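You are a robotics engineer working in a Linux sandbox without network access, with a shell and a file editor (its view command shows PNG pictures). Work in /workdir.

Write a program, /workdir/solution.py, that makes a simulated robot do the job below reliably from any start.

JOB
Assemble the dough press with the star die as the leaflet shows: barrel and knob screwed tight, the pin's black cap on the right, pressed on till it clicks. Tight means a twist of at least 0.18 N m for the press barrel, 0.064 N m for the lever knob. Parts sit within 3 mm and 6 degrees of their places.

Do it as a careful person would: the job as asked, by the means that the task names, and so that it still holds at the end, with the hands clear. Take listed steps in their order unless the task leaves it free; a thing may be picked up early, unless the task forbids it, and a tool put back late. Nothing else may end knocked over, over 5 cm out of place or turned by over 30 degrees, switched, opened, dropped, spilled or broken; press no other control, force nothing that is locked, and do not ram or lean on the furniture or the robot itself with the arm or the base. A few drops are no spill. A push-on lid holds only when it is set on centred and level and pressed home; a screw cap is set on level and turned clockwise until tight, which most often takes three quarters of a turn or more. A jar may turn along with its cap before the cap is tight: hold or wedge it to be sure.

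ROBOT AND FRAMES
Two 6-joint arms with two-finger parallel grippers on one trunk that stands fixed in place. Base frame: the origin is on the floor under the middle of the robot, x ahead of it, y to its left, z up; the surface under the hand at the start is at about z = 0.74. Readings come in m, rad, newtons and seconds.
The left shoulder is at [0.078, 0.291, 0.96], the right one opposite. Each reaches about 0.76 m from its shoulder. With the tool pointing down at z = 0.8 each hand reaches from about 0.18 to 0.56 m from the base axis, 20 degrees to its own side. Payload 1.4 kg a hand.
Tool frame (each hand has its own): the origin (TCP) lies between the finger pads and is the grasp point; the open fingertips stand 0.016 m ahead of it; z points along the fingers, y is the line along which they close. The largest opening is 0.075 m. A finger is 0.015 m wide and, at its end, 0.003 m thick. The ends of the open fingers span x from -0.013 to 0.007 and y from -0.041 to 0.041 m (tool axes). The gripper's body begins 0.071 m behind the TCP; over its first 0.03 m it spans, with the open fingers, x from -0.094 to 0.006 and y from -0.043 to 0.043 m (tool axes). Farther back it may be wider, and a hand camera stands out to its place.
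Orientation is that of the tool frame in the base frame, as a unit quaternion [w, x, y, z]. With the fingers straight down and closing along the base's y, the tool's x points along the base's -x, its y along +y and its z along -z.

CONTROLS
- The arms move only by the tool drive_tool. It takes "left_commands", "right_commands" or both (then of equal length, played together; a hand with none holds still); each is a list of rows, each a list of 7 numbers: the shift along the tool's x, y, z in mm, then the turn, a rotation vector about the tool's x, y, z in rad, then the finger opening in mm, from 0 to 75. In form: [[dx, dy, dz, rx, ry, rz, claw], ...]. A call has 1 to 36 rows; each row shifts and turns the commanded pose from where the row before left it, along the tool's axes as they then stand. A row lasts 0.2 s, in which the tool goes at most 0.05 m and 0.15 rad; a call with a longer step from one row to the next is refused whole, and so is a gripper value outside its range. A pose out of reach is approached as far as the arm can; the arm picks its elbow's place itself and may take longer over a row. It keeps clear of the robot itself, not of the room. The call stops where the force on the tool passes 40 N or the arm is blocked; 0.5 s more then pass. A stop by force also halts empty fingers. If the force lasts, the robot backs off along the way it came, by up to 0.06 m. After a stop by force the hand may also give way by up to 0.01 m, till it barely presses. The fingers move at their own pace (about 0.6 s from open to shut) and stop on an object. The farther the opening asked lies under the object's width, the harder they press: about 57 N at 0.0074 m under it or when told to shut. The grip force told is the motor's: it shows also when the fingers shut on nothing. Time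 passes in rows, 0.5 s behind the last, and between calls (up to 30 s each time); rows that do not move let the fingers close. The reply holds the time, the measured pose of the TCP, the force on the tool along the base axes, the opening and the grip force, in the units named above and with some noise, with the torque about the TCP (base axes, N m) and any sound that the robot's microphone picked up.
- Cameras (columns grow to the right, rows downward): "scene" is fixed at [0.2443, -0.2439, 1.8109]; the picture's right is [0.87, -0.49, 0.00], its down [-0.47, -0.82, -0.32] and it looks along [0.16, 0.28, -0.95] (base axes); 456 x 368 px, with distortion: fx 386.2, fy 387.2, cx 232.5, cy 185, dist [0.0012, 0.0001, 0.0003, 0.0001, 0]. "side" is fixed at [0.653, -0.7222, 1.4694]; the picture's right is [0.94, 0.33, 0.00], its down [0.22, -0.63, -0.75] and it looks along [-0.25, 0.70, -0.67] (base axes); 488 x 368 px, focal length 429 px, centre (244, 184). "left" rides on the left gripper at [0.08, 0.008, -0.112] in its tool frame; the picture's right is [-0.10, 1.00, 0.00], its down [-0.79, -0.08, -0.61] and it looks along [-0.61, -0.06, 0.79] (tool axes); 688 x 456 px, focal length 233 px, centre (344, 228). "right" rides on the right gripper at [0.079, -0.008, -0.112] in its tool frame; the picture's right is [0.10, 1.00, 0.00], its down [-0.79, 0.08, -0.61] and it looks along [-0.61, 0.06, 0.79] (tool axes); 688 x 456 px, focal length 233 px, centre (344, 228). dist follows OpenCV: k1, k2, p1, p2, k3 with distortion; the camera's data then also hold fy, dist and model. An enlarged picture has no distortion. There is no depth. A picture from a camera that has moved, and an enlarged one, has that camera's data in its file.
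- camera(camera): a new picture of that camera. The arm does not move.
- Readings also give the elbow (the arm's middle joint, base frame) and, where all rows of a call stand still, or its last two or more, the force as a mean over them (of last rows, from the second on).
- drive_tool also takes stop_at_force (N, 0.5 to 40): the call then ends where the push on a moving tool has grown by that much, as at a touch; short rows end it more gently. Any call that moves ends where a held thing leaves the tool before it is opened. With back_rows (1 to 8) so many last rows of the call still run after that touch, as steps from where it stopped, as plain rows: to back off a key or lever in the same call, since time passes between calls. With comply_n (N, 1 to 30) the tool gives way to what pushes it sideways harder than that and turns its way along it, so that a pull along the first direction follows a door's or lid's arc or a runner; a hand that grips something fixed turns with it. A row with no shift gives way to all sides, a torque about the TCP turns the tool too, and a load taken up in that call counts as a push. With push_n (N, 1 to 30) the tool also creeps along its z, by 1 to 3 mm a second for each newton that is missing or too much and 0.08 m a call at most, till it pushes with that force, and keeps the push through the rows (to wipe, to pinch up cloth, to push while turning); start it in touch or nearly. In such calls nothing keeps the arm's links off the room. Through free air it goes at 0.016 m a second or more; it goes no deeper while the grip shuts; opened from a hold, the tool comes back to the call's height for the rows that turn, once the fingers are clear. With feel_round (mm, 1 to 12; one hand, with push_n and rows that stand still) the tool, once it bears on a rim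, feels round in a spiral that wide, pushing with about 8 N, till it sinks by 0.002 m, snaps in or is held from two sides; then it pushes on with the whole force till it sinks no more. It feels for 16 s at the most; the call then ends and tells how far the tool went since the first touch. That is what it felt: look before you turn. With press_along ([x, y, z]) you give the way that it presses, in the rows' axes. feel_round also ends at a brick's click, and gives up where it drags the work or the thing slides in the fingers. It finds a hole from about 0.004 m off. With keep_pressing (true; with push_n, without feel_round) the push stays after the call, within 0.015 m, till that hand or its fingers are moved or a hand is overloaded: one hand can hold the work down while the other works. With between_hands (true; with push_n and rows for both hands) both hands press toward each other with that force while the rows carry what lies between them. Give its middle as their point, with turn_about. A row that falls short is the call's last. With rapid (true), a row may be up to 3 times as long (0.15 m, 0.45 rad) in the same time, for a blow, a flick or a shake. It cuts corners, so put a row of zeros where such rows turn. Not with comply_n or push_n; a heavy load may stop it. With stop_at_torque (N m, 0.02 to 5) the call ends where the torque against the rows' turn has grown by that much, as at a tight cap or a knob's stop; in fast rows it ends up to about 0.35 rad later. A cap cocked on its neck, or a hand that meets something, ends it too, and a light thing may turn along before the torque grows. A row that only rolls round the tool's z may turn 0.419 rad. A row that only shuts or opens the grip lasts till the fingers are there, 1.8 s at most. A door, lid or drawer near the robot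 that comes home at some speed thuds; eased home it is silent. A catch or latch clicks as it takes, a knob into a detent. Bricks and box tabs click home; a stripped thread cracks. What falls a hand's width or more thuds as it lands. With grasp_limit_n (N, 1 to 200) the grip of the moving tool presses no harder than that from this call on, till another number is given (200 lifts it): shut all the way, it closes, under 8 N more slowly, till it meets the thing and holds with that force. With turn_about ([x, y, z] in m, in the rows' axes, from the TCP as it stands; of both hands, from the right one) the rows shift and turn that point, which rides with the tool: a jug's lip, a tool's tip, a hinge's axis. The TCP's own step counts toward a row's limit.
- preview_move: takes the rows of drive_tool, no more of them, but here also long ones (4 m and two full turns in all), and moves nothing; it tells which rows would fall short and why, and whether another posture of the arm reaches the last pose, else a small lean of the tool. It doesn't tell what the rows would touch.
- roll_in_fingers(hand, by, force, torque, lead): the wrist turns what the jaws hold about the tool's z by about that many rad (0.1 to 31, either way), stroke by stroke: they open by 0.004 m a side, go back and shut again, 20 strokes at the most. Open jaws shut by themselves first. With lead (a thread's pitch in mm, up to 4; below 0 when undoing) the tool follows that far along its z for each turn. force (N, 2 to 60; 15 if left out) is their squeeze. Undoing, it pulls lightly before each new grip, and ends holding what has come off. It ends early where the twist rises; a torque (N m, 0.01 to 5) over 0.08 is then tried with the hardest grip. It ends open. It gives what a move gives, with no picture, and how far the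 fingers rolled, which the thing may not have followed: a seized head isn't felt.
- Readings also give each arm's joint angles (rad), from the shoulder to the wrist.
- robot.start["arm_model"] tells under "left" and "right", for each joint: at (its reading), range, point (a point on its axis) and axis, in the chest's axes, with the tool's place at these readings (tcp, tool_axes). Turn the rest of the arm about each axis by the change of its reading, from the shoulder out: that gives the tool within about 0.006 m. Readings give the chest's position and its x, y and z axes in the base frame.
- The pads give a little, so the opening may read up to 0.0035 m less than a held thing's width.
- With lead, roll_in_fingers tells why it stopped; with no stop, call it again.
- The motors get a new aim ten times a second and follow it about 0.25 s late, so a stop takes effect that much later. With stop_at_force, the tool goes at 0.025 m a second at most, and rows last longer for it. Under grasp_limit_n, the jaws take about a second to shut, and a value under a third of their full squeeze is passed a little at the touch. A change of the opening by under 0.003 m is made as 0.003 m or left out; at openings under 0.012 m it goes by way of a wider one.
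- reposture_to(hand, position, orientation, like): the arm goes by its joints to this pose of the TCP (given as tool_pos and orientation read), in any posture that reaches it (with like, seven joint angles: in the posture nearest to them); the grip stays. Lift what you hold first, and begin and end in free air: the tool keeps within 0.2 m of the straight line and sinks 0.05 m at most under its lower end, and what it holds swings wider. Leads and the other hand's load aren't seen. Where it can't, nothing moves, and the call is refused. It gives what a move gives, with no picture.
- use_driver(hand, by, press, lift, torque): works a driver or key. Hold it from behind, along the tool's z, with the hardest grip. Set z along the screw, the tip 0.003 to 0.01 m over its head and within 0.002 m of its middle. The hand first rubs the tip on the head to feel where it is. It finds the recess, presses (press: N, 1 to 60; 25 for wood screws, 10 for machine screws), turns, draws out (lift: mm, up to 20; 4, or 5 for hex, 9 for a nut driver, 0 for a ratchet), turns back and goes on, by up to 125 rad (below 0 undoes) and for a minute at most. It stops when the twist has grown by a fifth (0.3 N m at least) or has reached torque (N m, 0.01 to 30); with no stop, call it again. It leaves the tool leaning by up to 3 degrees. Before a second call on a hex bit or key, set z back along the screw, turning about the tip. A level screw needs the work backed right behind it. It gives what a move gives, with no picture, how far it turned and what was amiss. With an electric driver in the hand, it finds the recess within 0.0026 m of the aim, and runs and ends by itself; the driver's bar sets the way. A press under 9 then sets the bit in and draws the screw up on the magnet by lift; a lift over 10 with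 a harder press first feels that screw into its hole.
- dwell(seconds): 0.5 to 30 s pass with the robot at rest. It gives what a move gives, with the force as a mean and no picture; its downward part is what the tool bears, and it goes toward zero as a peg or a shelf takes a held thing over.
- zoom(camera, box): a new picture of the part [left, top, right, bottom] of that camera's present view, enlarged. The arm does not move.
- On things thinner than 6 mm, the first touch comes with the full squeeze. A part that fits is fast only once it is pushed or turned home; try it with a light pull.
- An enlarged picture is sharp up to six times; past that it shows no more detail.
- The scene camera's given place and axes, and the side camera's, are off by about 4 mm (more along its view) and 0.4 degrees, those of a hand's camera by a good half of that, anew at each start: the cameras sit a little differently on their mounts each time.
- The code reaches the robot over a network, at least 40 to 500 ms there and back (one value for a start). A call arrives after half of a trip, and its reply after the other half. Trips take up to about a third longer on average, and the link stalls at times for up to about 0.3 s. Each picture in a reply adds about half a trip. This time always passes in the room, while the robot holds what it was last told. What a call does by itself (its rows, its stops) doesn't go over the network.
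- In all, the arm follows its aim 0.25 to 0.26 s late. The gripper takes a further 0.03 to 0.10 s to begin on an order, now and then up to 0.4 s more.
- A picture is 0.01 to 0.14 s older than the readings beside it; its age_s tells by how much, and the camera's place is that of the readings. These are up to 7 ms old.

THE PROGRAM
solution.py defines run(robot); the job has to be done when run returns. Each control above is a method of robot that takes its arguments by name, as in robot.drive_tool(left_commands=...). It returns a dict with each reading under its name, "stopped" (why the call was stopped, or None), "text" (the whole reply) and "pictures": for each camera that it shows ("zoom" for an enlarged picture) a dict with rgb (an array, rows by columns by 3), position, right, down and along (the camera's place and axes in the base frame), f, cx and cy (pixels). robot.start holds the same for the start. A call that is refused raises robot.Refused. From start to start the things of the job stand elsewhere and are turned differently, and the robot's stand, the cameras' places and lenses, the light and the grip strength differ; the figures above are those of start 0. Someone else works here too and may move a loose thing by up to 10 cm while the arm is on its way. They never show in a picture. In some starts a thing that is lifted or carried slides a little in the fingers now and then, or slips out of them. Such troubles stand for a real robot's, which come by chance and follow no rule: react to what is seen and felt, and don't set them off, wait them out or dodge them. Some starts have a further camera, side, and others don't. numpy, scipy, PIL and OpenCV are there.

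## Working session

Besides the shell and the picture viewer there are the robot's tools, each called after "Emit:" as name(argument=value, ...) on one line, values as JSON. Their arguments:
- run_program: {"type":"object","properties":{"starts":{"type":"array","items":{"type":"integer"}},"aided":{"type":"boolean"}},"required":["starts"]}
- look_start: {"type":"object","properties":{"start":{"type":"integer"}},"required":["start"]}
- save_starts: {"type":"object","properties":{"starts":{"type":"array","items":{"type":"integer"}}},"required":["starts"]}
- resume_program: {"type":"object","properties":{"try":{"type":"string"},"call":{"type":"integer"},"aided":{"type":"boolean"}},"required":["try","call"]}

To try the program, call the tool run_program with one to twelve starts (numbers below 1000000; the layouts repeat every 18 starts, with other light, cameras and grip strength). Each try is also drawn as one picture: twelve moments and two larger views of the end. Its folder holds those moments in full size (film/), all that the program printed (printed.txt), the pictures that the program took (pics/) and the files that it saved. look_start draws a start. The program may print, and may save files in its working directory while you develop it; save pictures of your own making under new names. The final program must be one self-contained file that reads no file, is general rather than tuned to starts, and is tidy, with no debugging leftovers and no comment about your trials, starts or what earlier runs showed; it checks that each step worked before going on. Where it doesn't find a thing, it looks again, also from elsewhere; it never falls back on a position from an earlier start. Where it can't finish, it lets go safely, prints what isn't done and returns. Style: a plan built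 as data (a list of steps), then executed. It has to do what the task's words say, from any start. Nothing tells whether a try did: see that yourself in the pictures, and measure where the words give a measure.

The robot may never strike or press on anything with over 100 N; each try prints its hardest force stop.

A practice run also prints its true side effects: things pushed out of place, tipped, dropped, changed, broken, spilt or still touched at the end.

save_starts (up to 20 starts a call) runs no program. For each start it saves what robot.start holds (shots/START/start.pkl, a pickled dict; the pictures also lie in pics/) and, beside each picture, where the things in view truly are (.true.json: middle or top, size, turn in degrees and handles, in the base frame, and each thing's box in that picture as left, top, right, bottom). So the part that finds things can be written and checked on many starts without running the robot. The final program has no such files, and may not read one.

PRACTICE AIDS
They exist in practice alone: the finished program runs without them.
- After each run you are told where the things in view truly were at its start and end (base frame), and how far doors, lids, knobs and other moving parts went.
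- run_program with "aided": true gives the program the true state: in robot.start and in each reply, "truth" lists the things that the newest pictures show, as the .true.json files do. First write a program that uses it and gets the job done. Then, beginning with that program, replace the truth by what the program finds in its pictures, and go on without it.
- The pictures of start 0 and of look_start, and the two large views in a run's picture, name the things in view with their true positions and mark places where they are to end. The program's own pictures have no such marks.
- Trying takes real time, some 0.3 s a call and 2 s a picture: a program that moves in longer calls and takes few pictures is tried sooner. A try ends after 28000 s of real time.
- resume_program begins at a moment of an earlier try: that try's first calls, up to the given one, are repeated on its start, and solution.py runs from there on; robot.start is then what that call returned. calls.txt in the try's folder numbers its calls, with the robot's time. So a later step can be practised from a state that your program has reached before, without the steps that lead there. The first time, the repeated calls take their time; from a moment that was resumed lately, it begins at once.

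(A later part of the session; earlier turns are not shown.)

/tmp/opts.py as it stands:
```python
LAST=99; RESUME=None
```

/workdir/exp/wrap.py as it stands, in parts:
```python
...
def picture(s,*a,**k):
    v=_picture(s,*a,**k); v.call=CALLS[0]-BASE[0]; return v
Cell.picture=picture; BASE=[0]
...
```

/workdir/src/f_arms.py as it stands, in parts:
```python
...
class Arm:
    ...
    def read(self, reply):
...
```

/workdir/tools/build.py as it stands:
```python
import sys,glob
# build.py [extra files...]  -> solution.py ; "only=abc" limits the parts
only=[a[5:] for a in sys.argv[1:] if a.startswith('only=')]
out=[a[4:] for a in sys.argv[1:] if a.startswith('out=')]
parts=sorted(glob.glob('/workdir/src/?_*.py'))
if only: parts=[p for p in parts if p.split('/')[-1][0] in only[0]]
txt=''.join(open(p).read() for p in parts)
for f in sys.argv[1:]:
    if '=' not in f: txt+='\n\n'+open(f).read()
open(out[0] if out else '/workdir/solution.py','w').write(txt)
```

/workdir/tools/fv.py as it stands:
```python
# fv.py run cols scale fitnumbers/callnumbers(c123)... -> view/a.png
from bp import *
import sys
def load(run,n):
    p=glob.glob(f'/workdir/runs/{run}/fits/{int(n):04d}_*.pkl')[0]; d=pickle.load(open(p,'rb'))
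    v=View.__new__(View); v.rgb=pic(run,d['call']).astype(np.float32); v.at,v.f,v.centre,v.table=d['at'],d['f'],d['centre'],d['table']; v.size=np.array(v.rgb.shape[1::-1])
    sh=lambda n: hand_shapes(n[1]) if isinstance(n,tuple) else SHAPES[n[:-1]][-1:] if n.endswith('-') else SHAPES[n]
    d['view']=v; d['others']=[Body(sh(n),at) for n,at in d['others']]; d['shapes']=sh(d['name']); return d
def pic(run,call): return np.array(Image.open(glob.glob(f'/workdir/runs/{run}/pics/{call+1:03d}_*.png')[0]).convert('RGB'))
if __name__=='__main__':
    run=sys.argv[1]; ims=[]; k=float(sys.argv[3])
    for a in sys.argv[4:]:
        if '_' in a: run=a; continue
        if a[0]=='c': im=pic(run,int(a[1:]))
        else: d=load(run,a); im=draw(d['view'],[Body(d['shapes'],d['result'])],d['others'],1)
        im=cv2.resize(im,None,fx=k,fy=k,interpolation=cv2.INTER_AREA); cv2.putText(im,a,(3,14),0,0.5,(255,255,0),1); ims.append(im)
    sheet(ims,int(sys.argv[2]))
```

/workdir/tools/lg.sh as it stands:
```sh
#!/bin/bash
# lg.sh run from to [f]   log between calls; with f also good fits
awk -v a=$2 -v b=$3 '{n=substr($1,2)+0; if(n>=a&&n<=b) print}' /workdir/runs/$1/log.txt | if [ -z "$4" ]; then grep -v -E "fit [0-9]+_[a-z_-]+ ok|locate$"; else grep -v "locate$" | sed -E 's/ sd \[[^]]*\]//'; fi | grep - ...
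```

```bash
cd /workdir; tools/lg.sh 030_start0 0 999 | grep -v -E "see_threaded|  *stroke |plan_haul|cpu"
```

```text
[22 7s] survey .. 
[22 7s] true stand [488. 72. -90.] believed [492.72 75.07 -90.06]
[35 47s] true stand [488. 72. -90.] believed [492.38 74.96 -89.69]
[36 47s] true stand [488. 72. -90.] believed [492.38 74.96 -89.69]
[58 84s] pick <dish left hold 9 mark 0.67 rest None> 
[69 102s] slide left 2.00 off [0. 1.6 1.3]
[69 102s] bottom left 1.50 -> -0.16 
[74 106s] inspect dish left .. -> (left, [0.8 -58.9 0.7 0. 0.1 0.]) 
[82 127s] TRUE-MOVE catch dish 50 mm to [471. 72. 771.] tilt 0
[83 129s] TRUE-MOVE catch dish 8 mm to [479. 72. 771.] tilt 0
[85 132s] nudge dish -> right 
[87 132s] inspect dish right .. -> (right, [-0.2 -0.4 0.4 -0. -0.1 0.]) 
[87 132s] true stand [488. 72. -90.] believed [491.82 74.92 -90.06] dish [0. -9. 31.]
[97 151s] pick <die left hold 6 mark 0.78 rest None> 
[104 161s] slide left off [-0. -0.1 3.8]
[105 163s] slide left off [1.3 -0.8 3.4]
[109 168s] slide left off [1.5 0.1 3.5]
[110 169s] slide left off [1.3 0.2 3.3]
[114 175s] slide left off [0.2 0. 3.4]
[115 176s] slide left off [0.2 -0.1 3.2]
[119 182s] slide left off [0.2 1. 3.9]
[120 183s] slide left off [0.9 0.9 3.9]
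[124 189s] slide left off [-0. 0.3 2.9]
[124 189s] enter left 6 6 -> [483.1 74. 818.6 -0.1 0.1 -89.8] 
[125 190s] slide left 2.00 off [-0.5 -0.2 5.1]
[126 192s] slide left 2.00 off [-0.1 -0.4 5.]
[126 192s] bottom left -> 2.00 
[131 196s] inspect die left .. -> (left, [0.3 0.7 -0.1 -0. -0.3 0.]) 
[131 196s] true stand [488. 72. -90.] believed [491.4 74.29 -89.78] dish [0. -9. 31.] die [1. -7. 86.]
[147 223s] pick <barrel right hold 19 mark 0.40 rest [308. -67. 767.]> 
[159 243s] put_down <barrel right hold 19 mark 0.40 rest [308. -67. 767.]> 
[171 263s] pick <barrel left hold 13 mark 0.56 rest None> 
[180 278s] slide left off [-0.6 -1.6 -4.3]
[180 278s] enter left 12.20 7.00 -> [484.6 76. 820.3 -0.4 0.1 -89.] 
[181 280s] slide left 2.00 off [0.2 -0.4 1.3]
[181 280s] bottom left -> -1.69 
[186 284s] inspect barrel left .. -> (left, [-0.6 -0.3 6.7 -0. -0.3 0.]) 
[186 284s] true stand [487. 72. -90.] believed [491.17 74.06 -89.15] die [0. -7. 86.] barrel [0. -7. 116.]
[186 284s] stroke_plan barrel -> (left, [2.9 -2.9 52.2 -151.2 62.6 40.5], 2.36) 
[251 419s] STOP drive_tool stopped in row 3 (left hand): the torque grew by the amount asked; the commanded pose is now the measured one
[263 435s] STOP drive_tool stopped in row 3 (left hand): the torque grew by the amount asked; the commanded pose is now the measured one
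[266 439s] true stand [487. 72. -89.] believed [491.3 75.56 -88.79] die [-0.1 -7. 86.] barrel [-0.1 -7. 110.]
[277 455s] fit 0098_piston BAD sup 0.35 cov 0.87 n 369 f 581 moved [-0.5 1.7 -0.6 -0.2 -0.2 0.] sd [0.2 0.1 0.2 0.2 0.5 0.7] see_load
[278 455s] fit 0099_piston BAD sup 0.36 cov 0.87 n 301 f 470 moved [-0.5 1.7 -0.5 -0. -0.3 0.] sd [0.3 0.2 0.4 0.3 0.7 0.7] see_load
[278 455s] TROUBLE the piston is not seen in the fingers check_load<pick<fetch<drop_in
[278 455s] PRINT trouble with 'put the piston in the barrel': the piston is not seen in the fingers
[282 463s] survey .. 
[293 477s] slide right off [0.9 -0.2 -0.7]
[293 477s] enter right 51 8 -> [487.2 74.5 834.1 0.3 0.1 -89.5] 
[294 481s] slide right 3.00 off [-0.9 0.6 3.1]
[294 481s] bottom right -> 0.11 
[299 486s] inspect piston right .. -> (right, [0.8 0.6 0.7 -0.5 0.1 -0.]) 
[299 486s] true stand [487. 72. -89.] believed [493.66 76.24 -89.45] barrel [-0.1 -7. 110.] piston [-0.1 -6. 130.]
[313 506s] pick <lever left hold 24 mark 0.72 rest None> 
[330 534s] slide left off [-2.2 74.1 5.2]
[331 536s] slide left off [0.4 72.7 2.1]
[331 536s] enter left 25 9 -> [494.8 76.6 908.6 0. -0.2 -88.9] 
[332 538s] slide left 3 off [-2.6 72.3 -2.3]
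[335 540s] slide left off [-0.1 72.6 2.4]
[336 542s] slide left off [-0.1 71.2 0.1]
[337 544s] slide left off [0.5 71. 0.1]
[342 548s] inspect lever left .. -> (left, [-0.9 -0.5 0.3 -0.3 -0.6 -0.7]) 
[342 548s] true stand [487. 72. -89.] believed [492.82 76.06 -88.81] piston [-0.1 -6. 130.] lever [-0.9 6. 184.]
[353 564s] pick <pin left hold 6 mark 0.60 rest None> 
[361 584s] hold_post -> right 
[375 601s] slide left off [1.1 -1.3 0.9]
[378 604s] slide left off [0.4 -0.3 0.3]
[381 608s] slide left off [-1.1 -1. 0.2]
[384 611s] slide left off [0.5 -0.5 -0.4]
[387 614s] slide left off [-0.8 -0.3 0.9]
[390 617s] slide left off [0.7 -0.6 1.2]
[392 617s] advance_pin left -> 2.21 
[400 626s] inspect pin left .. -> (left, [-0.1 -0.2 2.3 0.2 -0.6 -0.]) 
[400 626s] true stand [487. 72. -89.] believed [491.17 74.31 -89.26] lever [-0.9 5. 184.] pin [-2.7 77.1 179.]
[411 643s] pick <cap right hold 5 mark 0.69 rest None> 
[421 664s] touch_pin -> (left, [5.5 0. 16.]) 
[429 674s] slide right off [0.3 -0.9 0.6]
[429 674s] enter right 14.20 6 -> [570.1 55.6 919.8 68.6 69.6 -68.6] 
[430 676s] slide right 2.00 off [0.2 0.6 4.1]
[431 678s] slide right 2.00 off [-0.1 0.6 3.9]
[431 678s] bottom right -> 0.85 
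[436 685s] text: heard: snap
[440 691s] true stand [487. 72. -89.] believed [491.86 74.52 -89.11] pin [-1.7 77. 179.] cap [30.4 77.5 179.]
[452 716s] pick <knob left hold 3 mark 0.72 rest None> 
[478 748s] slide left off [1.4 -0.4 2.7]
[479 749s] slide left off [1.9 0.5 0.3]
[479 749s] enter left 6.70 4 -> [431.2 78.7 932.6 -0.1 0.2 -88.7] 
[480 751s] slide left 2.00 off [1.4 0.7 6.]
[480 751s] bottom left -> 2.97 
[491 768s] inspect knob left .. -> (left, [-4.4 -0.5 4.5 0.1 -1.2 0.]) 
[491 768s] true stand [487. 72. -89.] believed [493.36 73.09 -88.9] cap [30.3 76.5 179.] knob [-6.1 -64.9 214.]
[491 768s] stroke_plan knob -> (left, [1.3 -4.9 24.7 -131.9 101.2 23.3], 1.83) 
[718 1188s] STOP drive_tool stopped in row 5 (left hand): the torque grew by the amount asked; the commanded pose is now the measured one
[727 1200s] STOP drive_tool stopped in row 3 (left hand): the torque grew by the amount asked; the commanded pose is now the measured one
[730 1204s] true stand [487. 72. -89.] believed [492.75 74.63 -89.11] cap [31.4 77.5 179.] knob [-5.1 -64.9 207.]
[731 1208s] look_from [-3.7 -29. 187.6] (-1, -0.50, 1) -> left 
[733 1208s] inspect lever None -> (left, [-1.1 -0.5 -2.2 1.5 -0. -1.2]) 
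[750 1228s] inspect lever left -> (left, [0.2 -0.3 -0.9 0.8 -0.8 -0.5]) 
[750 1228s] true stand [487. 72. -89.] believed [493.03 75.29 -89.08] cap [31.4 77.5 179.] knob [-1.1 -65. 207.]
[751 1231s] look_from [-10.4 77.8 179.5] (-0.50, -1, 1.20) -> left 
[753 1231s] inspect pin None -> (left, [-0.1 -0.1 1.2 -0. -0.8 -0.]) 
[753 1231s] true stand [487. 72. -89.] believed [493.41 76. -88.92] cap [31.4 77.5 179.] knob [-1.1 -65. 207.]
[754 1236s] look_from [-0.2 -7.4 30.7] (0.60, -1, 0.70) -> right 
[756 1236s] inspect dish None .. -> (right, [-0.8 0.1 0.6 -0.1 -0.1 -0.]) 
[756 1236s] true stand [487. 72. -89.] believed [492.69 76.36 -88.94] cap [31.4 77.5 179.] knob [-1.1 -65. 207.]
[758 1244s] true stand [487. 72. -89.] believed [492.69 76.36 -88.94] cap [31.4 77.5 179.] knob [-1.1 -65. 207.]
```

```bash
cd /workdir; tools/lg.sh 030_start2 0 372 | grep -E "TROUB|TRUE|BAD|STOP|inspect|STEP|enter" | cut -c1-130; tools/lg.sh 030_start2 366 446 f
```

```text
[0 0s] STEP 0 find the stand and the parts cpu 0
[18 7s] STEP 1 measure the hands against the stand cpu 2
[31 55s] STEP 2 set the stand where both hands reach it cpu 4
[46 90s] STEP 3 slide the dish under the shelf cpu 7
[73 133s] inspect dish left .. -> (left, [-0.9 -59.7 0.5 -0.1 -0.1 -0.]) 
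[78 149s] TRUE-MOVE catch dish 50 mm to [487. 27. 771.] tilt 0
[79 151s] TRUE-MOVE catch dish 9 mm to [495. 24. 771.] tilt 0
[83 155s] inspect dish left .. -> (left, [-0.8 -0.2 0.3 -0.1 -0.1 0.]) 
[83 155s] STEP 4 lay the star die on the neck cpu 9
[99 186s] enter left 6 6 -> [494.6 25.6 818.4 -0.2 0.1 -109.2] 
[105 194s] inspect die left .. -> (left, [-0. 0.6 -0.2 0. 0.1 -0.]) 
[105 194s] STEP 5 set the barrel on the neck cpu 11
[146 281s] enter left 12.20 7.00 -> [494.4 24.4 821.3 -0. 0. -109.2] 
[152 289s] inspect barrel left .. -> (left, [-0.7 -1.1 7.1 -0.2 1. 0.]) 
[152 289s] STEP 6 screw the barrel tight cpu 16
[222 449s] STOP drive_tool stopped in row 3 (left hand): the torque grew by the amount asked; the commanded pose is now the measur
[225 455s] STEP 7 put the piston in the barrel cpu 19
[253 505s] enter right 51 8 -> [494.2 24.7 833.9 0.3 0.2 -109.3] 
[259 515s] inspect piston right .. -> (right, [-0.5 0.5 0.1 -0.3 -0.5 0.]) 
[259 515s] STEP 8 lay the lever in the slot cpu 21
[277 554s] TRUE-MOVE press lever 4 mm to [415. 268. 756.] tilt 0
[333 652s] enter left 25 9 -> [504.3 21.2 909.1 -0.1 0. -108.9] 
[344 667s] inspect lever left .. -> (left, [0.1 -0. -0. 0.1 0.4 0.1]) 
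[344 667s] STEP 9 push the pin in from the left cpu 26
[366 709s] fit 0134_pin ok sup 0.90 cov 0.75 n 266 f 617 moved [-0.2 -0. -0. 0. 0.3 -0.] see_load
[376 727s] fit 0135_pin BAD sup 0.42 cov 0.62 n 255 f 676 moved [-1.1 3.6 -7. -1.3 -0.1 0.2] sight
[376 727s] TROUBLE the pin is not where it was see_loose<put_down<fetch<insert_pin
[376 727s] PRINT trouble with 'push the pin in from the left': the pin is not where it was
[382 739s] survey .. 
[384 739s] STEP 9 push the pin in from the left cpu 29
[385 739s] plan_haul pin .. -> <pin left hold 14 mark 0.54 rest None> 
[387 748s] fit 0144_pin BAD sup 0.31 cov 0.56 n 230 f 641 moved [-0.1 5.6 -1.1 0.4 -0. -0.1] sight
[387 748s] TROUBLE the pin is not where it was see_loose<see<close_on<pick<fetch<insert_pin
[387 748s] PRINT trouble with 'push the pin in from the left': the pin is not where it was
[393 757s] survey .. 
[395 757s] STEP 9 push the pin in from the left cpu 29
[396 757s] plan_haul pin .. -> <pin left hold 14 mark 0.54 rest None> 
[398 766s] fit 0153_pin ok sup 0.56 cov 0.76 n 231 f 652 moved [-0.2 2. -3.5 0.1 0.1 -0.] sight
[401 772s] fit 0154_pin ok sup 0.52 cov 0.69 n 249 f 487 moved [0.5 1.2 -0.4 1.9 0.1 -0.2] sight
[404 777s] fit 0155_pin ok sup 0.76 cov 0.58 n 271 f 592 moved [2.1 -2.8 -0.5 -1.9 -0.8 -0.] see_load
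[405 777s] fit 0156_pin ok sup 0.85 cov 0.60 n 190 f 454 moved [1.1 -2.6 1.2 -1.7 2.7 -0.1] see_load
[405 777s] pick <pin left hold 14 mark 0.54 rest None> 
[408 792s] fit 0157_stand ok sup 0.88 cov 0.93 n 409 f 358 moved [-2.5 -1.8 0.1 -0. 0.2 0.1] sight
[414 805s] hold_post -> right 
[415 805s] fit 0158_stand ok sup 0.93 cov 0.96 n 336 f 344 moved [2.6 -1.3 1.5 -0.1 -0.3 -0.2] sight
[416 805s] fit 0159_pin ok sup 0.66 cov 0.65 n 257 f 607 moved [-0.7 0.1 -0.3 -0.1 -0. 0.] see_load
[420 812s] fit 0160_stand ok sup 0.87 cov 0.96 n 263 f 342 moved [0.4 -0.2 0.9 -0.1 -0.3 -0.2] sight
[421 812s] fit 0161_pin ok sup 0.64 cov 0.64 n 254 f 604 moved [-0.1 0.1 0. -0. -0. 0.] see_load
[422 817s] slide left off [0.9 1.2 4.]
[423 817s] fit 0162_stand ok sup 0.93 cov 0.96 n 266 f 352 moved [1.1 -0.2 0.8 -0.1 -0.2 -0.2] sight
[424 817s] fit 0163_pin ok sup 0.72 cov 0.64 n 214 f 604 moved [-0.1 0.1 0. -0. 0.1 0.] see_load
[425 821s] slide left off [-1.5 1.7 9.2]
[426 826s] wiggle left off [-0.6 0.8 2.7]
[427 826s] fit 0164_stand ok sup 0.92 cov 0.69 n 305 f 353 moved [-2. 0.5 1.1 -0. -0.1 0.2] sight
[428 826s] fit 0165_pin ok sup 0.72 cov 0.61 n 194 f 604 moved [-1. 0.1 0.1 -0. 0.8 0.] see_load
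[429 830s] slide left off [-0.6 -0.1 -0.4]
[430 830s] fit 0166_stand ok sup 0.89 cov 0.91 n 171 f 362 moved [1. -0.3 1. -0. 0.1 0.] sight
[431 830s] fit 0167_pin ok sup 0.83 cov 0.59 n 164 f 604 moved [-0.2 0.1 0.1 0. 0.1 0.] see_load
[432 835s] slide left off [-1.3 0.8 1.4]
[433 835s] fit 0168_stand ok sup 0.88 cov 0.83 n 204 f 367 moved [1. -0.1 0.7 -0.1 -0. -0.2] sight
[434 835s] fit 0169_pin ok sup 0.82 cov 0.57 n 141 f 604 moved [-0. 0. 0.1 -0. 0.1 0.] see_load
[435 839s] slide left off [-1.3 1.4 7.9]
[436 844s] wiggle left off [-1.2 1.4 -0.5]
[437 844s] fit 0170_stand ok sup 0.85 cov 0.92 n 267 f 374 moved [0.2 -0.3 1.4 -0.1 0. 0.1] sight
[438 844s] fit 0171_pin ok sup 0.77 cov 0.30 n 112 f 604 moved [-1.9 0.1 0.1 0. 1.6 0.] see_load
[439 848s] slide left off [-1.5 2. 6.4]
[440 852s] wiggle left off [-2.1 1.7 -0.]
[441 852s] fit 0172_stand ok sup 0.84 cov 0.93 n 305 f 380 moved [-0.5 0.6 0.9 0. 0.2 -0.1] sight
[442 852s] fit 0173_pin BAD sup 0.77 cov 0.16 n 48 f 604 moved [-1.2 0.1 -0. 0. 1. 0.] see_load
[443 852s] fit 0174_pin BAD sup 0.85 cov 0.20 n 38 f 477 moved [-4.5 0.1 -0.5 -0. 3.5 0.] see_load
[443 852s] TROUBLE the pin is not seen in the fingers check_load<advance_pin<insert_pin
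[443 852s] PRINT trouble with 'push the pin in from the left': the pin is not seen in the fingers
```

```bash
cd /workdir/tools; ls ../runs/030_start2/pics/*.png | wc -l;  ls ../runs/030_start2/pics/ | grep png | sed -n '150,156p' | tr '\n' ' '; grep -n -E "zoom|camera" ../runs/030_start2/calls.txt | sed -n '147,153p'; cat ../runs/030_start2/pics/$(ls ../runs/030_start2/pics/ | grep json | sed -n '152p') | head -c 600
```

```text
274
440_scene.png 442_zoom.png 445_zoom.png 448_zoom.png 449_zoom.png 452_zoom.png 460_zoom.png 398:398 766.5 s zoom
401:401 771.9 s zoom
404:404 777.9 s zoom
405:405 778.8 s zoom
408:408 792.6 s zoom
415:415 805.1 s zoom
416:416 806.0 s zoom
{"position": [0.3432, 0.2949, 0.8647], "right": [0.119, 0.9928, -0.0041], "down": [0.7055, -0.0817, 0.704], "along": [0.6987, -0.0866, -0.7102], "f": 487.3, "cx": 349.2, "cy": 401.6, "age_s": 0.022}
```

```bash
cd /workdir/tools; python3 - <<'EOF'
s=open('fv.py').read()
i=s.index('def pic('); j=s.index("if __name__")
s=s[:i]+'''def pic(run,call):
    files=sorted((f for f in glob.glob(f'/workdir/runs/{run}/pics/*.png') if '/000_' not in f),key=lambda f:int(f.split('/')[-1].split('_')[0]))
    calls=[int(l.split()[0]) for l in open(f'/workdir/runs/{run}/calls.txt') if l.split()[-1] in('zoom','camera')]
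    calls=calls[len(calls)-len(files):]
    return np.array(Image.open(files[calls.index(call)]).convert('RGB'))
'''+s[j:]
open('fv.py','w').write(s)
EOF
sed -i 's/v.call=CALLS\[0\]-BASE\[0\]/v.call=CALLS[0]/' ../exp/wrap.py
python3 fv.py 030_start2 3 0.7 134 135 144 153 156 159 171 172 173
```

```text
(no output)
```

View /workdir/view/a.png

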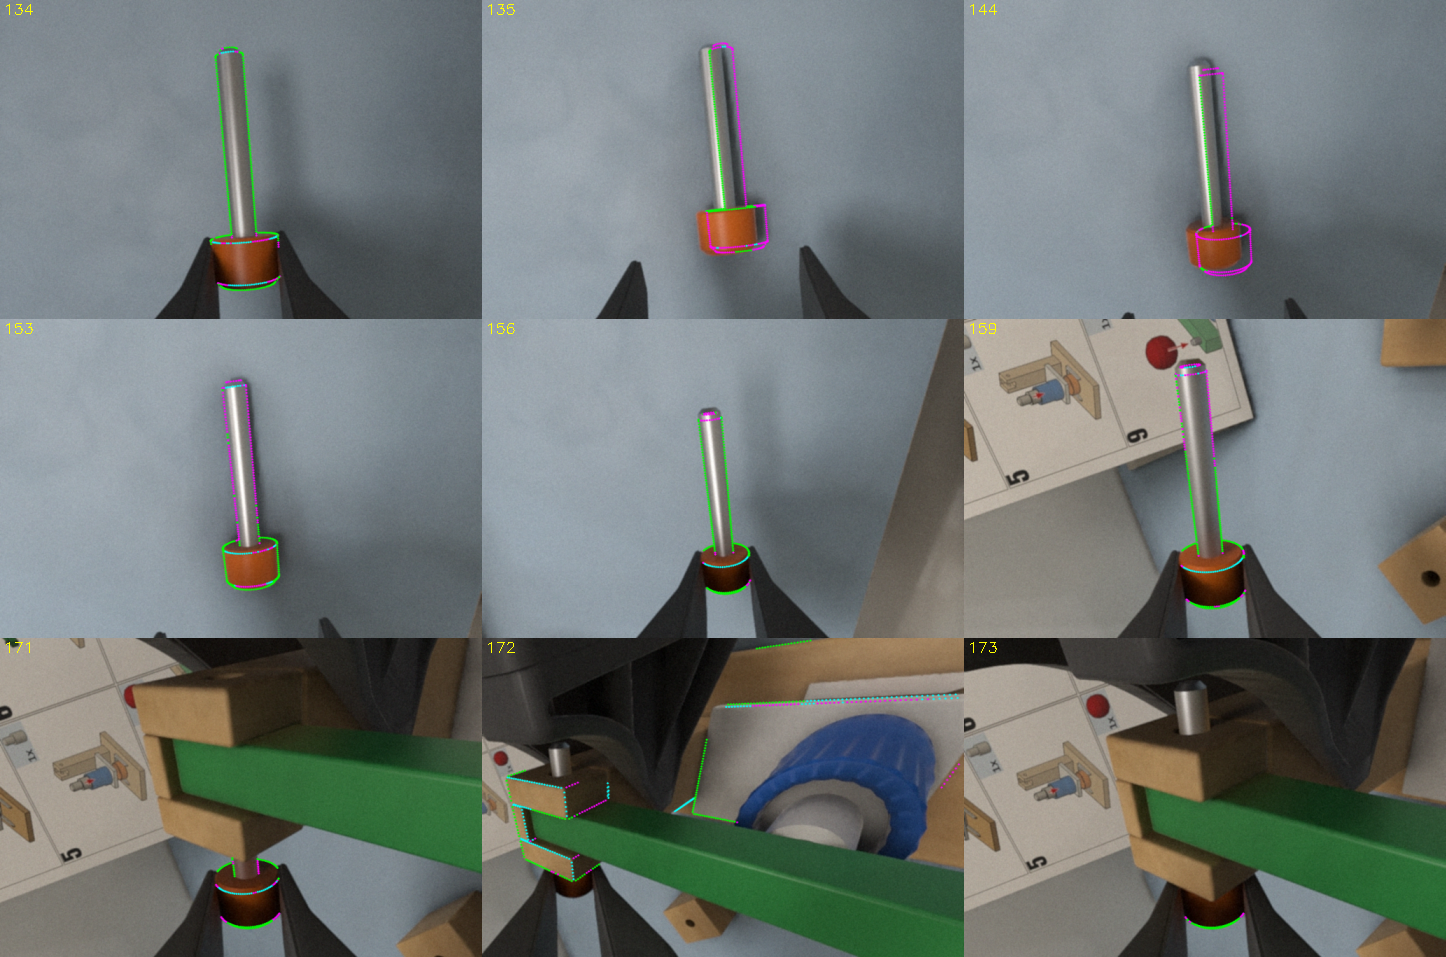

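```bash
cd /workdir; tools/lg.sh 030_start5 0 999 | grep -E "TROUBLE|TRUE|BAD|STOP|inspect|enter|haul|text|nudge|advance" | cut -c1-170; awk '$1>=112 && $1<=124' runs/030_start5/moves.txt | cut -c1-170
```

```text
[49 72s] plan_haul dish .. -> <dish left hold 9 mark 0.69 rest None> 
[71 102s] inspect dish left .. -> (left, [0.5 -60.1 0.6 -0. 0. 0.]) 
[76 116s] TRUE-MOVE catch dish 53 mm to [431. 75. 771.] tilt 0
[77 118s] TRUE-MOVE catch dish 7 mm to [438. 73. 771.] tilt 0
[79 121s] nudge dish -> left 
[81 121s] inspect dish left .. -> (left, [1. 0.1 0.3 -0. 0. 0.]) 
[82 121s] plan_haul die .. -> <die right hold 6 mark 0.79 rest None> 
[101 153s] enter right 6 6 -> [437.6 69. 818.9 0. 0.4 -104.4] 
[107 159s] inspect die right .. -> (right, [-0.1 0.2 0.3 -0. 0.1 -0.]) 
[108 159s] plan_haul barrel .. -> <barrel right hold 35 mark 0.36 rest None> 
[119 185s] STOP drive_tool stopped in row 5 (right hand): the held thing left the tool; the commanded pose is now the measured one
[119 185s] TROUBLE the right arm was stopped: stopped in row 5 (right hand): the held thing left the tool; the commanded pose is now the measured one move<travel<approach
[128 196s] plan_haul barrel .. -> <barrel right hold 10 mark 0.69 rest None> 
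[147 228s] enter right 12.20 7.00 -> [438.4 69.5 822.3 0.2 0.5 -104.5] 
[153 234s] inspect barrel right .. -> (right, [-0.6 0.3 6. 0.2 0.4 0.]) 
[210 358s] STOP drive_tool stopped in row 6 (left hand): the torque grew by the amount asked; the commanded pose is now the measured one
[222 376s] STOP drive_tool stopped in row 3 (left hand): the torque grew by the amount asked; the commanded pose is now the measured one
[226 380s] plan_haul piston .. -> <piston left hold 2 mark 0.78 rest None> 
[242 403s] enter left 51 8 -> [438.8 66.8 833.2 -0.2 -0.2 -103.8] 
[248 412s] inspect piston left .. -> (left, [0.4 -0.2 -0.3 -0.3 0.4 -0.]) 
[249 412s] plan_haul lever .. -> <lever left hold 7 mark 0.55 rest [410. 300. 740.]> 
[269 444s] plan_haul lever .. -> <lever left hold 8 mark 0.74 rest None> 
[309 505s] enter left 25 9 -> [448. 62.6 908.5 -0.1 -0.1 -104.] 
[320 517s] inspect lever left .. -> (left, [-0.1 -0.2 0.4 -0.4 0.2 -0.2]) 
[321 517s] plan_haul pin .. -> <pin left hold 6 mark 0.51 rest None> 
[369 587s] advance_pin left -> 3.02 
[377 596s] inspect pin left .. -> (left, [0.2 -0. 3.1 0.4 -1.1 -0.]) 
[378 596s] plan_haul cap .. -> <cap right hold 5 mark 0.66 rest None> 
[379 601s] TRUE-MOVE lever knob 65 mm to [469. -153. 757.] tilt 0
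[403 634s] enter right 14.20 6 -> [516.5 25.1 919.7 80. 61.9 -79.9] 
[404 637s] TRUE-MOVE pivot pin 9 mm to [524. 63. 919.] tilt 90
[415 652s] STOP drive_tool stopped in row 3 (left hand): the arm was blocked (hand on something outside); the commanded pose is now the measured one
[415 652s] text: stops so far: 1
[416 655s] TRUE-MOVE press stand 27 mm to [430. 92. 839.] tilt 3
[416 655s] TRUE-MOVE catch dish 30 mm to [418. 93. 773.] tilt 3
[416 655s] TRUE-MOVE star die 28 mm to [422. 94. 828.] tilt 3
[416 655s] TRUE-MOVE press piston 29 mm to [423. 96. 872.] tilt 3
[416 655s] TRUE-MOVE press lever 33 mm to [437. 98. 926.] tilt 3
[416 655s] TRUE-MOVE pivot pin 21 mm to [506. 78. 921.] tilt 89
[416 655s] TRUE-MOVE press barrel 27 mm to [423. 94. 852.] tilt 3
[416 655s] TRUE-MOVE pin cap 32 mm to [499. 47. 922.] tilt 89
[416 655s] STOP drive_tool stopped in row 6 (left hand): the force on the tool passed its limit at 40 N (the readings are from after the stop); the commanded pose is n
[416 655s] text: heard: snap
[416 655s] text: stops so far: 2, the hardest at 40 N
[417 657s] TRUE-MOVE press stand 10 mm to [430. 82. 837.] tilt 0
[417 657s] TRUE-MOVE catch dish 7 mm to [419. 86. 771.] tilt 0
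[417 657s] TRUE-MOVE star die 10 mm to [423. 85. 825.] tilt 0
[417 657s] TRUE-MOVE press piston 11 mm to [423. 85. 870.] tilt 0
[417 657s] TRUE-MOVE press lever 14 mm to [436. 84. 924.] tilt 0
[417 657s] TRUE-MOVE pivot pin 10 mm to [506. 68. 919.] tilt 89
[417 657s] TRUE-MOVE press barrel 10 mm to [423. 84. 850.] tilt 0
[417 657s] TRUE-MOVE pin cap 10 mm to [499. 37. 920.] tilt 89
[417 657s] text: stops so far: 2, the hardest at 40 N
[418 658s] text: stops so far: 2, the hardest at 40 N
[419 660s] text: stops so far: 2, the hardest at 40 N
[420 661s] text: stops so far: 2, the hardest at 40 N
[421 661s] plan_haul knob .. -> <knob left hold 4 mark 0.69 rest None> 
[422 666s] text: stops so far: 2, the hardest at 40 N
[423 674s] text: stops so far: 2, the hardest at 40 N
[424 674s] fit 0151_knob BAD sup 0.00 cov 0.00 n 196 f 697 moved [0. -0.4 0. 0. -0. 0.] sd [1.7 2. 0.8 0.2 0.2 5.] sight
[424 674s] TROUBLE the knob is not where it was see_loose<see<close_on<pick<fetch<start_knob
[425 676s] text: stops so far: 2, the hardest at 40 N
[426 677s] text: stops so far: 2, the hardest at 40 N
[427 678s] text: stops so far: 2, the hardest at 40 N
[427 678s] TROUBLE a place is out of reach travel<tuck<survey<recover
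[428 680s] text: stops so far: 2, the hardest at 40 N
[429 681s] text: stops so far: 2, the hardest at 40 N
[429 681s] TROUBLE a place is out of reach travel<tuck<survey<recover
[430 682s] text: stops so far: 2, the hardest at 40 N
[431 684s] text: stops so far: 2, the hardest at 40 N
[431 684s] TROUBLE a place is out of reach travel<tuck<survey<recover
[432 685s] text: stops so far: 2, the hardest at 40 N
[433 686s] text: stops so far: 2, the hardest at 40 N
[433 686s] TROUBLE a place is out of reach travel<tuck<survey<recover
[434 688s] text: stops so far: 2, the hardest at 40 N
[435 689s] text: stops so far: 2, the hardest at 40 N
[435 689s] TROUBLE a place is out of reach travel<tuck<survey<recover
[436 690s] text: stops so far: 2, the hardest at 40 N
[437 692s] text: stops so far: 2, the hardest at 40 N
[437 692s] TROUBLE a place is out of reach travel<tuck<survey<recover
[438 693s] text: stops so far: 2, the hardest at 40 N
[439 694s] text: stops so far: 2, the hardest at 40 N
[440 704s] text: stops so far: 2, the hardest at 40 N
112 {} right n7 claw 64 pos [580.9 -65.2 780.5] F [-0.4 -0.1  0.4] T [-0.03  0.02  0.  ] gap 64.0 grip 0.0
113 {} right n4 claw 64 pos [577.1 -64.7 775.2] F [0.6 0.6 1. ] T [-0.06 -0.01 -0.01] gap 64.0 grip 0.1
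114 {} right n3 claw 64 pos [578.1 -65.2 776.4] F [ 0.3 -1.4 -0.4] T [ 0.02  0.01 -0.01] gap 64.0 grip 0.0
116 {'grasp_limit_n': 30.0} right n1 claw 0 pos [578.4 -65.  776.8] F [-0.9 -0.2 -0.7] T [0.   0.   0.02] gap 48.3 grip 27.2
117 {} right n5 claw 0 pos [575.8 -65.9 816.9] F [ 1.   0.  -1.6] T [ 0.02 -0.02 -0.01] gap 48.3 grip 27.0
119 {} right n23 claw 0 pos [538.3 -82.7 890.8] F [0.6 0.5 0.4] T [ 0.03  0.   -0.01] gap 3.2 grip 0.2
120 {} left n3 claw 0 pos [ 224.6  339.5 1010.3] F [-0.3 -1.  -0.3] T [-0.02  0.02 -0.02] gap 0.0 grip 31.2
121 {} right n3 claw 0 pos [539.  -83.7 890.9] F [-0.4 -0.9  0.2] T [ 0.01 -0.02 -0.03] gap 0.0 grip 43.0
122 {} right n1 claw 64 pos [539.  -83.6 890.9] F [-0.9 -0.5  0. ] T [ 0.03  0.02 -0.02] gap 64.0 grip 0.1
123 {} left n13 claw 0 pos [ 115.9  189.7 1009.5] F [ 0.8 -1.3  1.1] T [-0.04 -0.02 -0.02] gap 0.0 grip 30.6
124 {} right n15 claw 64 pos [ 106.9 -178.4 1011.4] F [1.2 0.9 0.9] T [0.04 0.   0.02] gap 64.0 grip 0.1
```

```bash
cd /workdir; wc -l src/*; ls runs | tail -8; cat tools/dev.sh; cat tools/ed.py
```

```text
   115 src/a_head.py
    52 src/b_kin.py
   172 src/c_shapes.py
   141 src/d_parts.py
   244 src/e_vision.py
   205 src/f_arms.py
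   240 src/g_cell.py
   231 src/h_survey.py
   187 src/i_grips.py
   160 src/j_handle.py
   205 src/k_stand.py
   425 src/l_steps.py
    88 src/m_plan.py
  2465 total
029_start1
029_start2
029_start6
029_start7
030_start0
030_start2
030_start5
030_start7
#!/bin/bash
# dev.sh LAST [checkpoint]
cd /workdir; r=None; [ -n "$2" ] && r="'/workdir/runs/$2'"
echo "LAST=$1; RESUME=$r" > /tmp/opts.py
python3 tools/build.py /tmp/opts.py exp/wrap.py && cd /tmp && python3 -c "import sys; sys.path.insert(0,'/workdir'); sys.dont_write_bytecode=True; import solution"
import sys
def sub(p,a,b,n=1):
    p='/workdir/src/'+p; s=open(p).read()
    assert s.count(a)>=1,(p,a)
    assert n==0 or s.count(a)==n,(p,a,s.count(a))
    open(p,'w').write(s.replace(a,b))
def between(p,a,b,new):
    p='/workdir/src/'+p; s=open(p).read(); i=s.index(a); j=s.index(b,i) if b else len(s)
    open(p,'w').write(s[:i]+new+s[j:])
```

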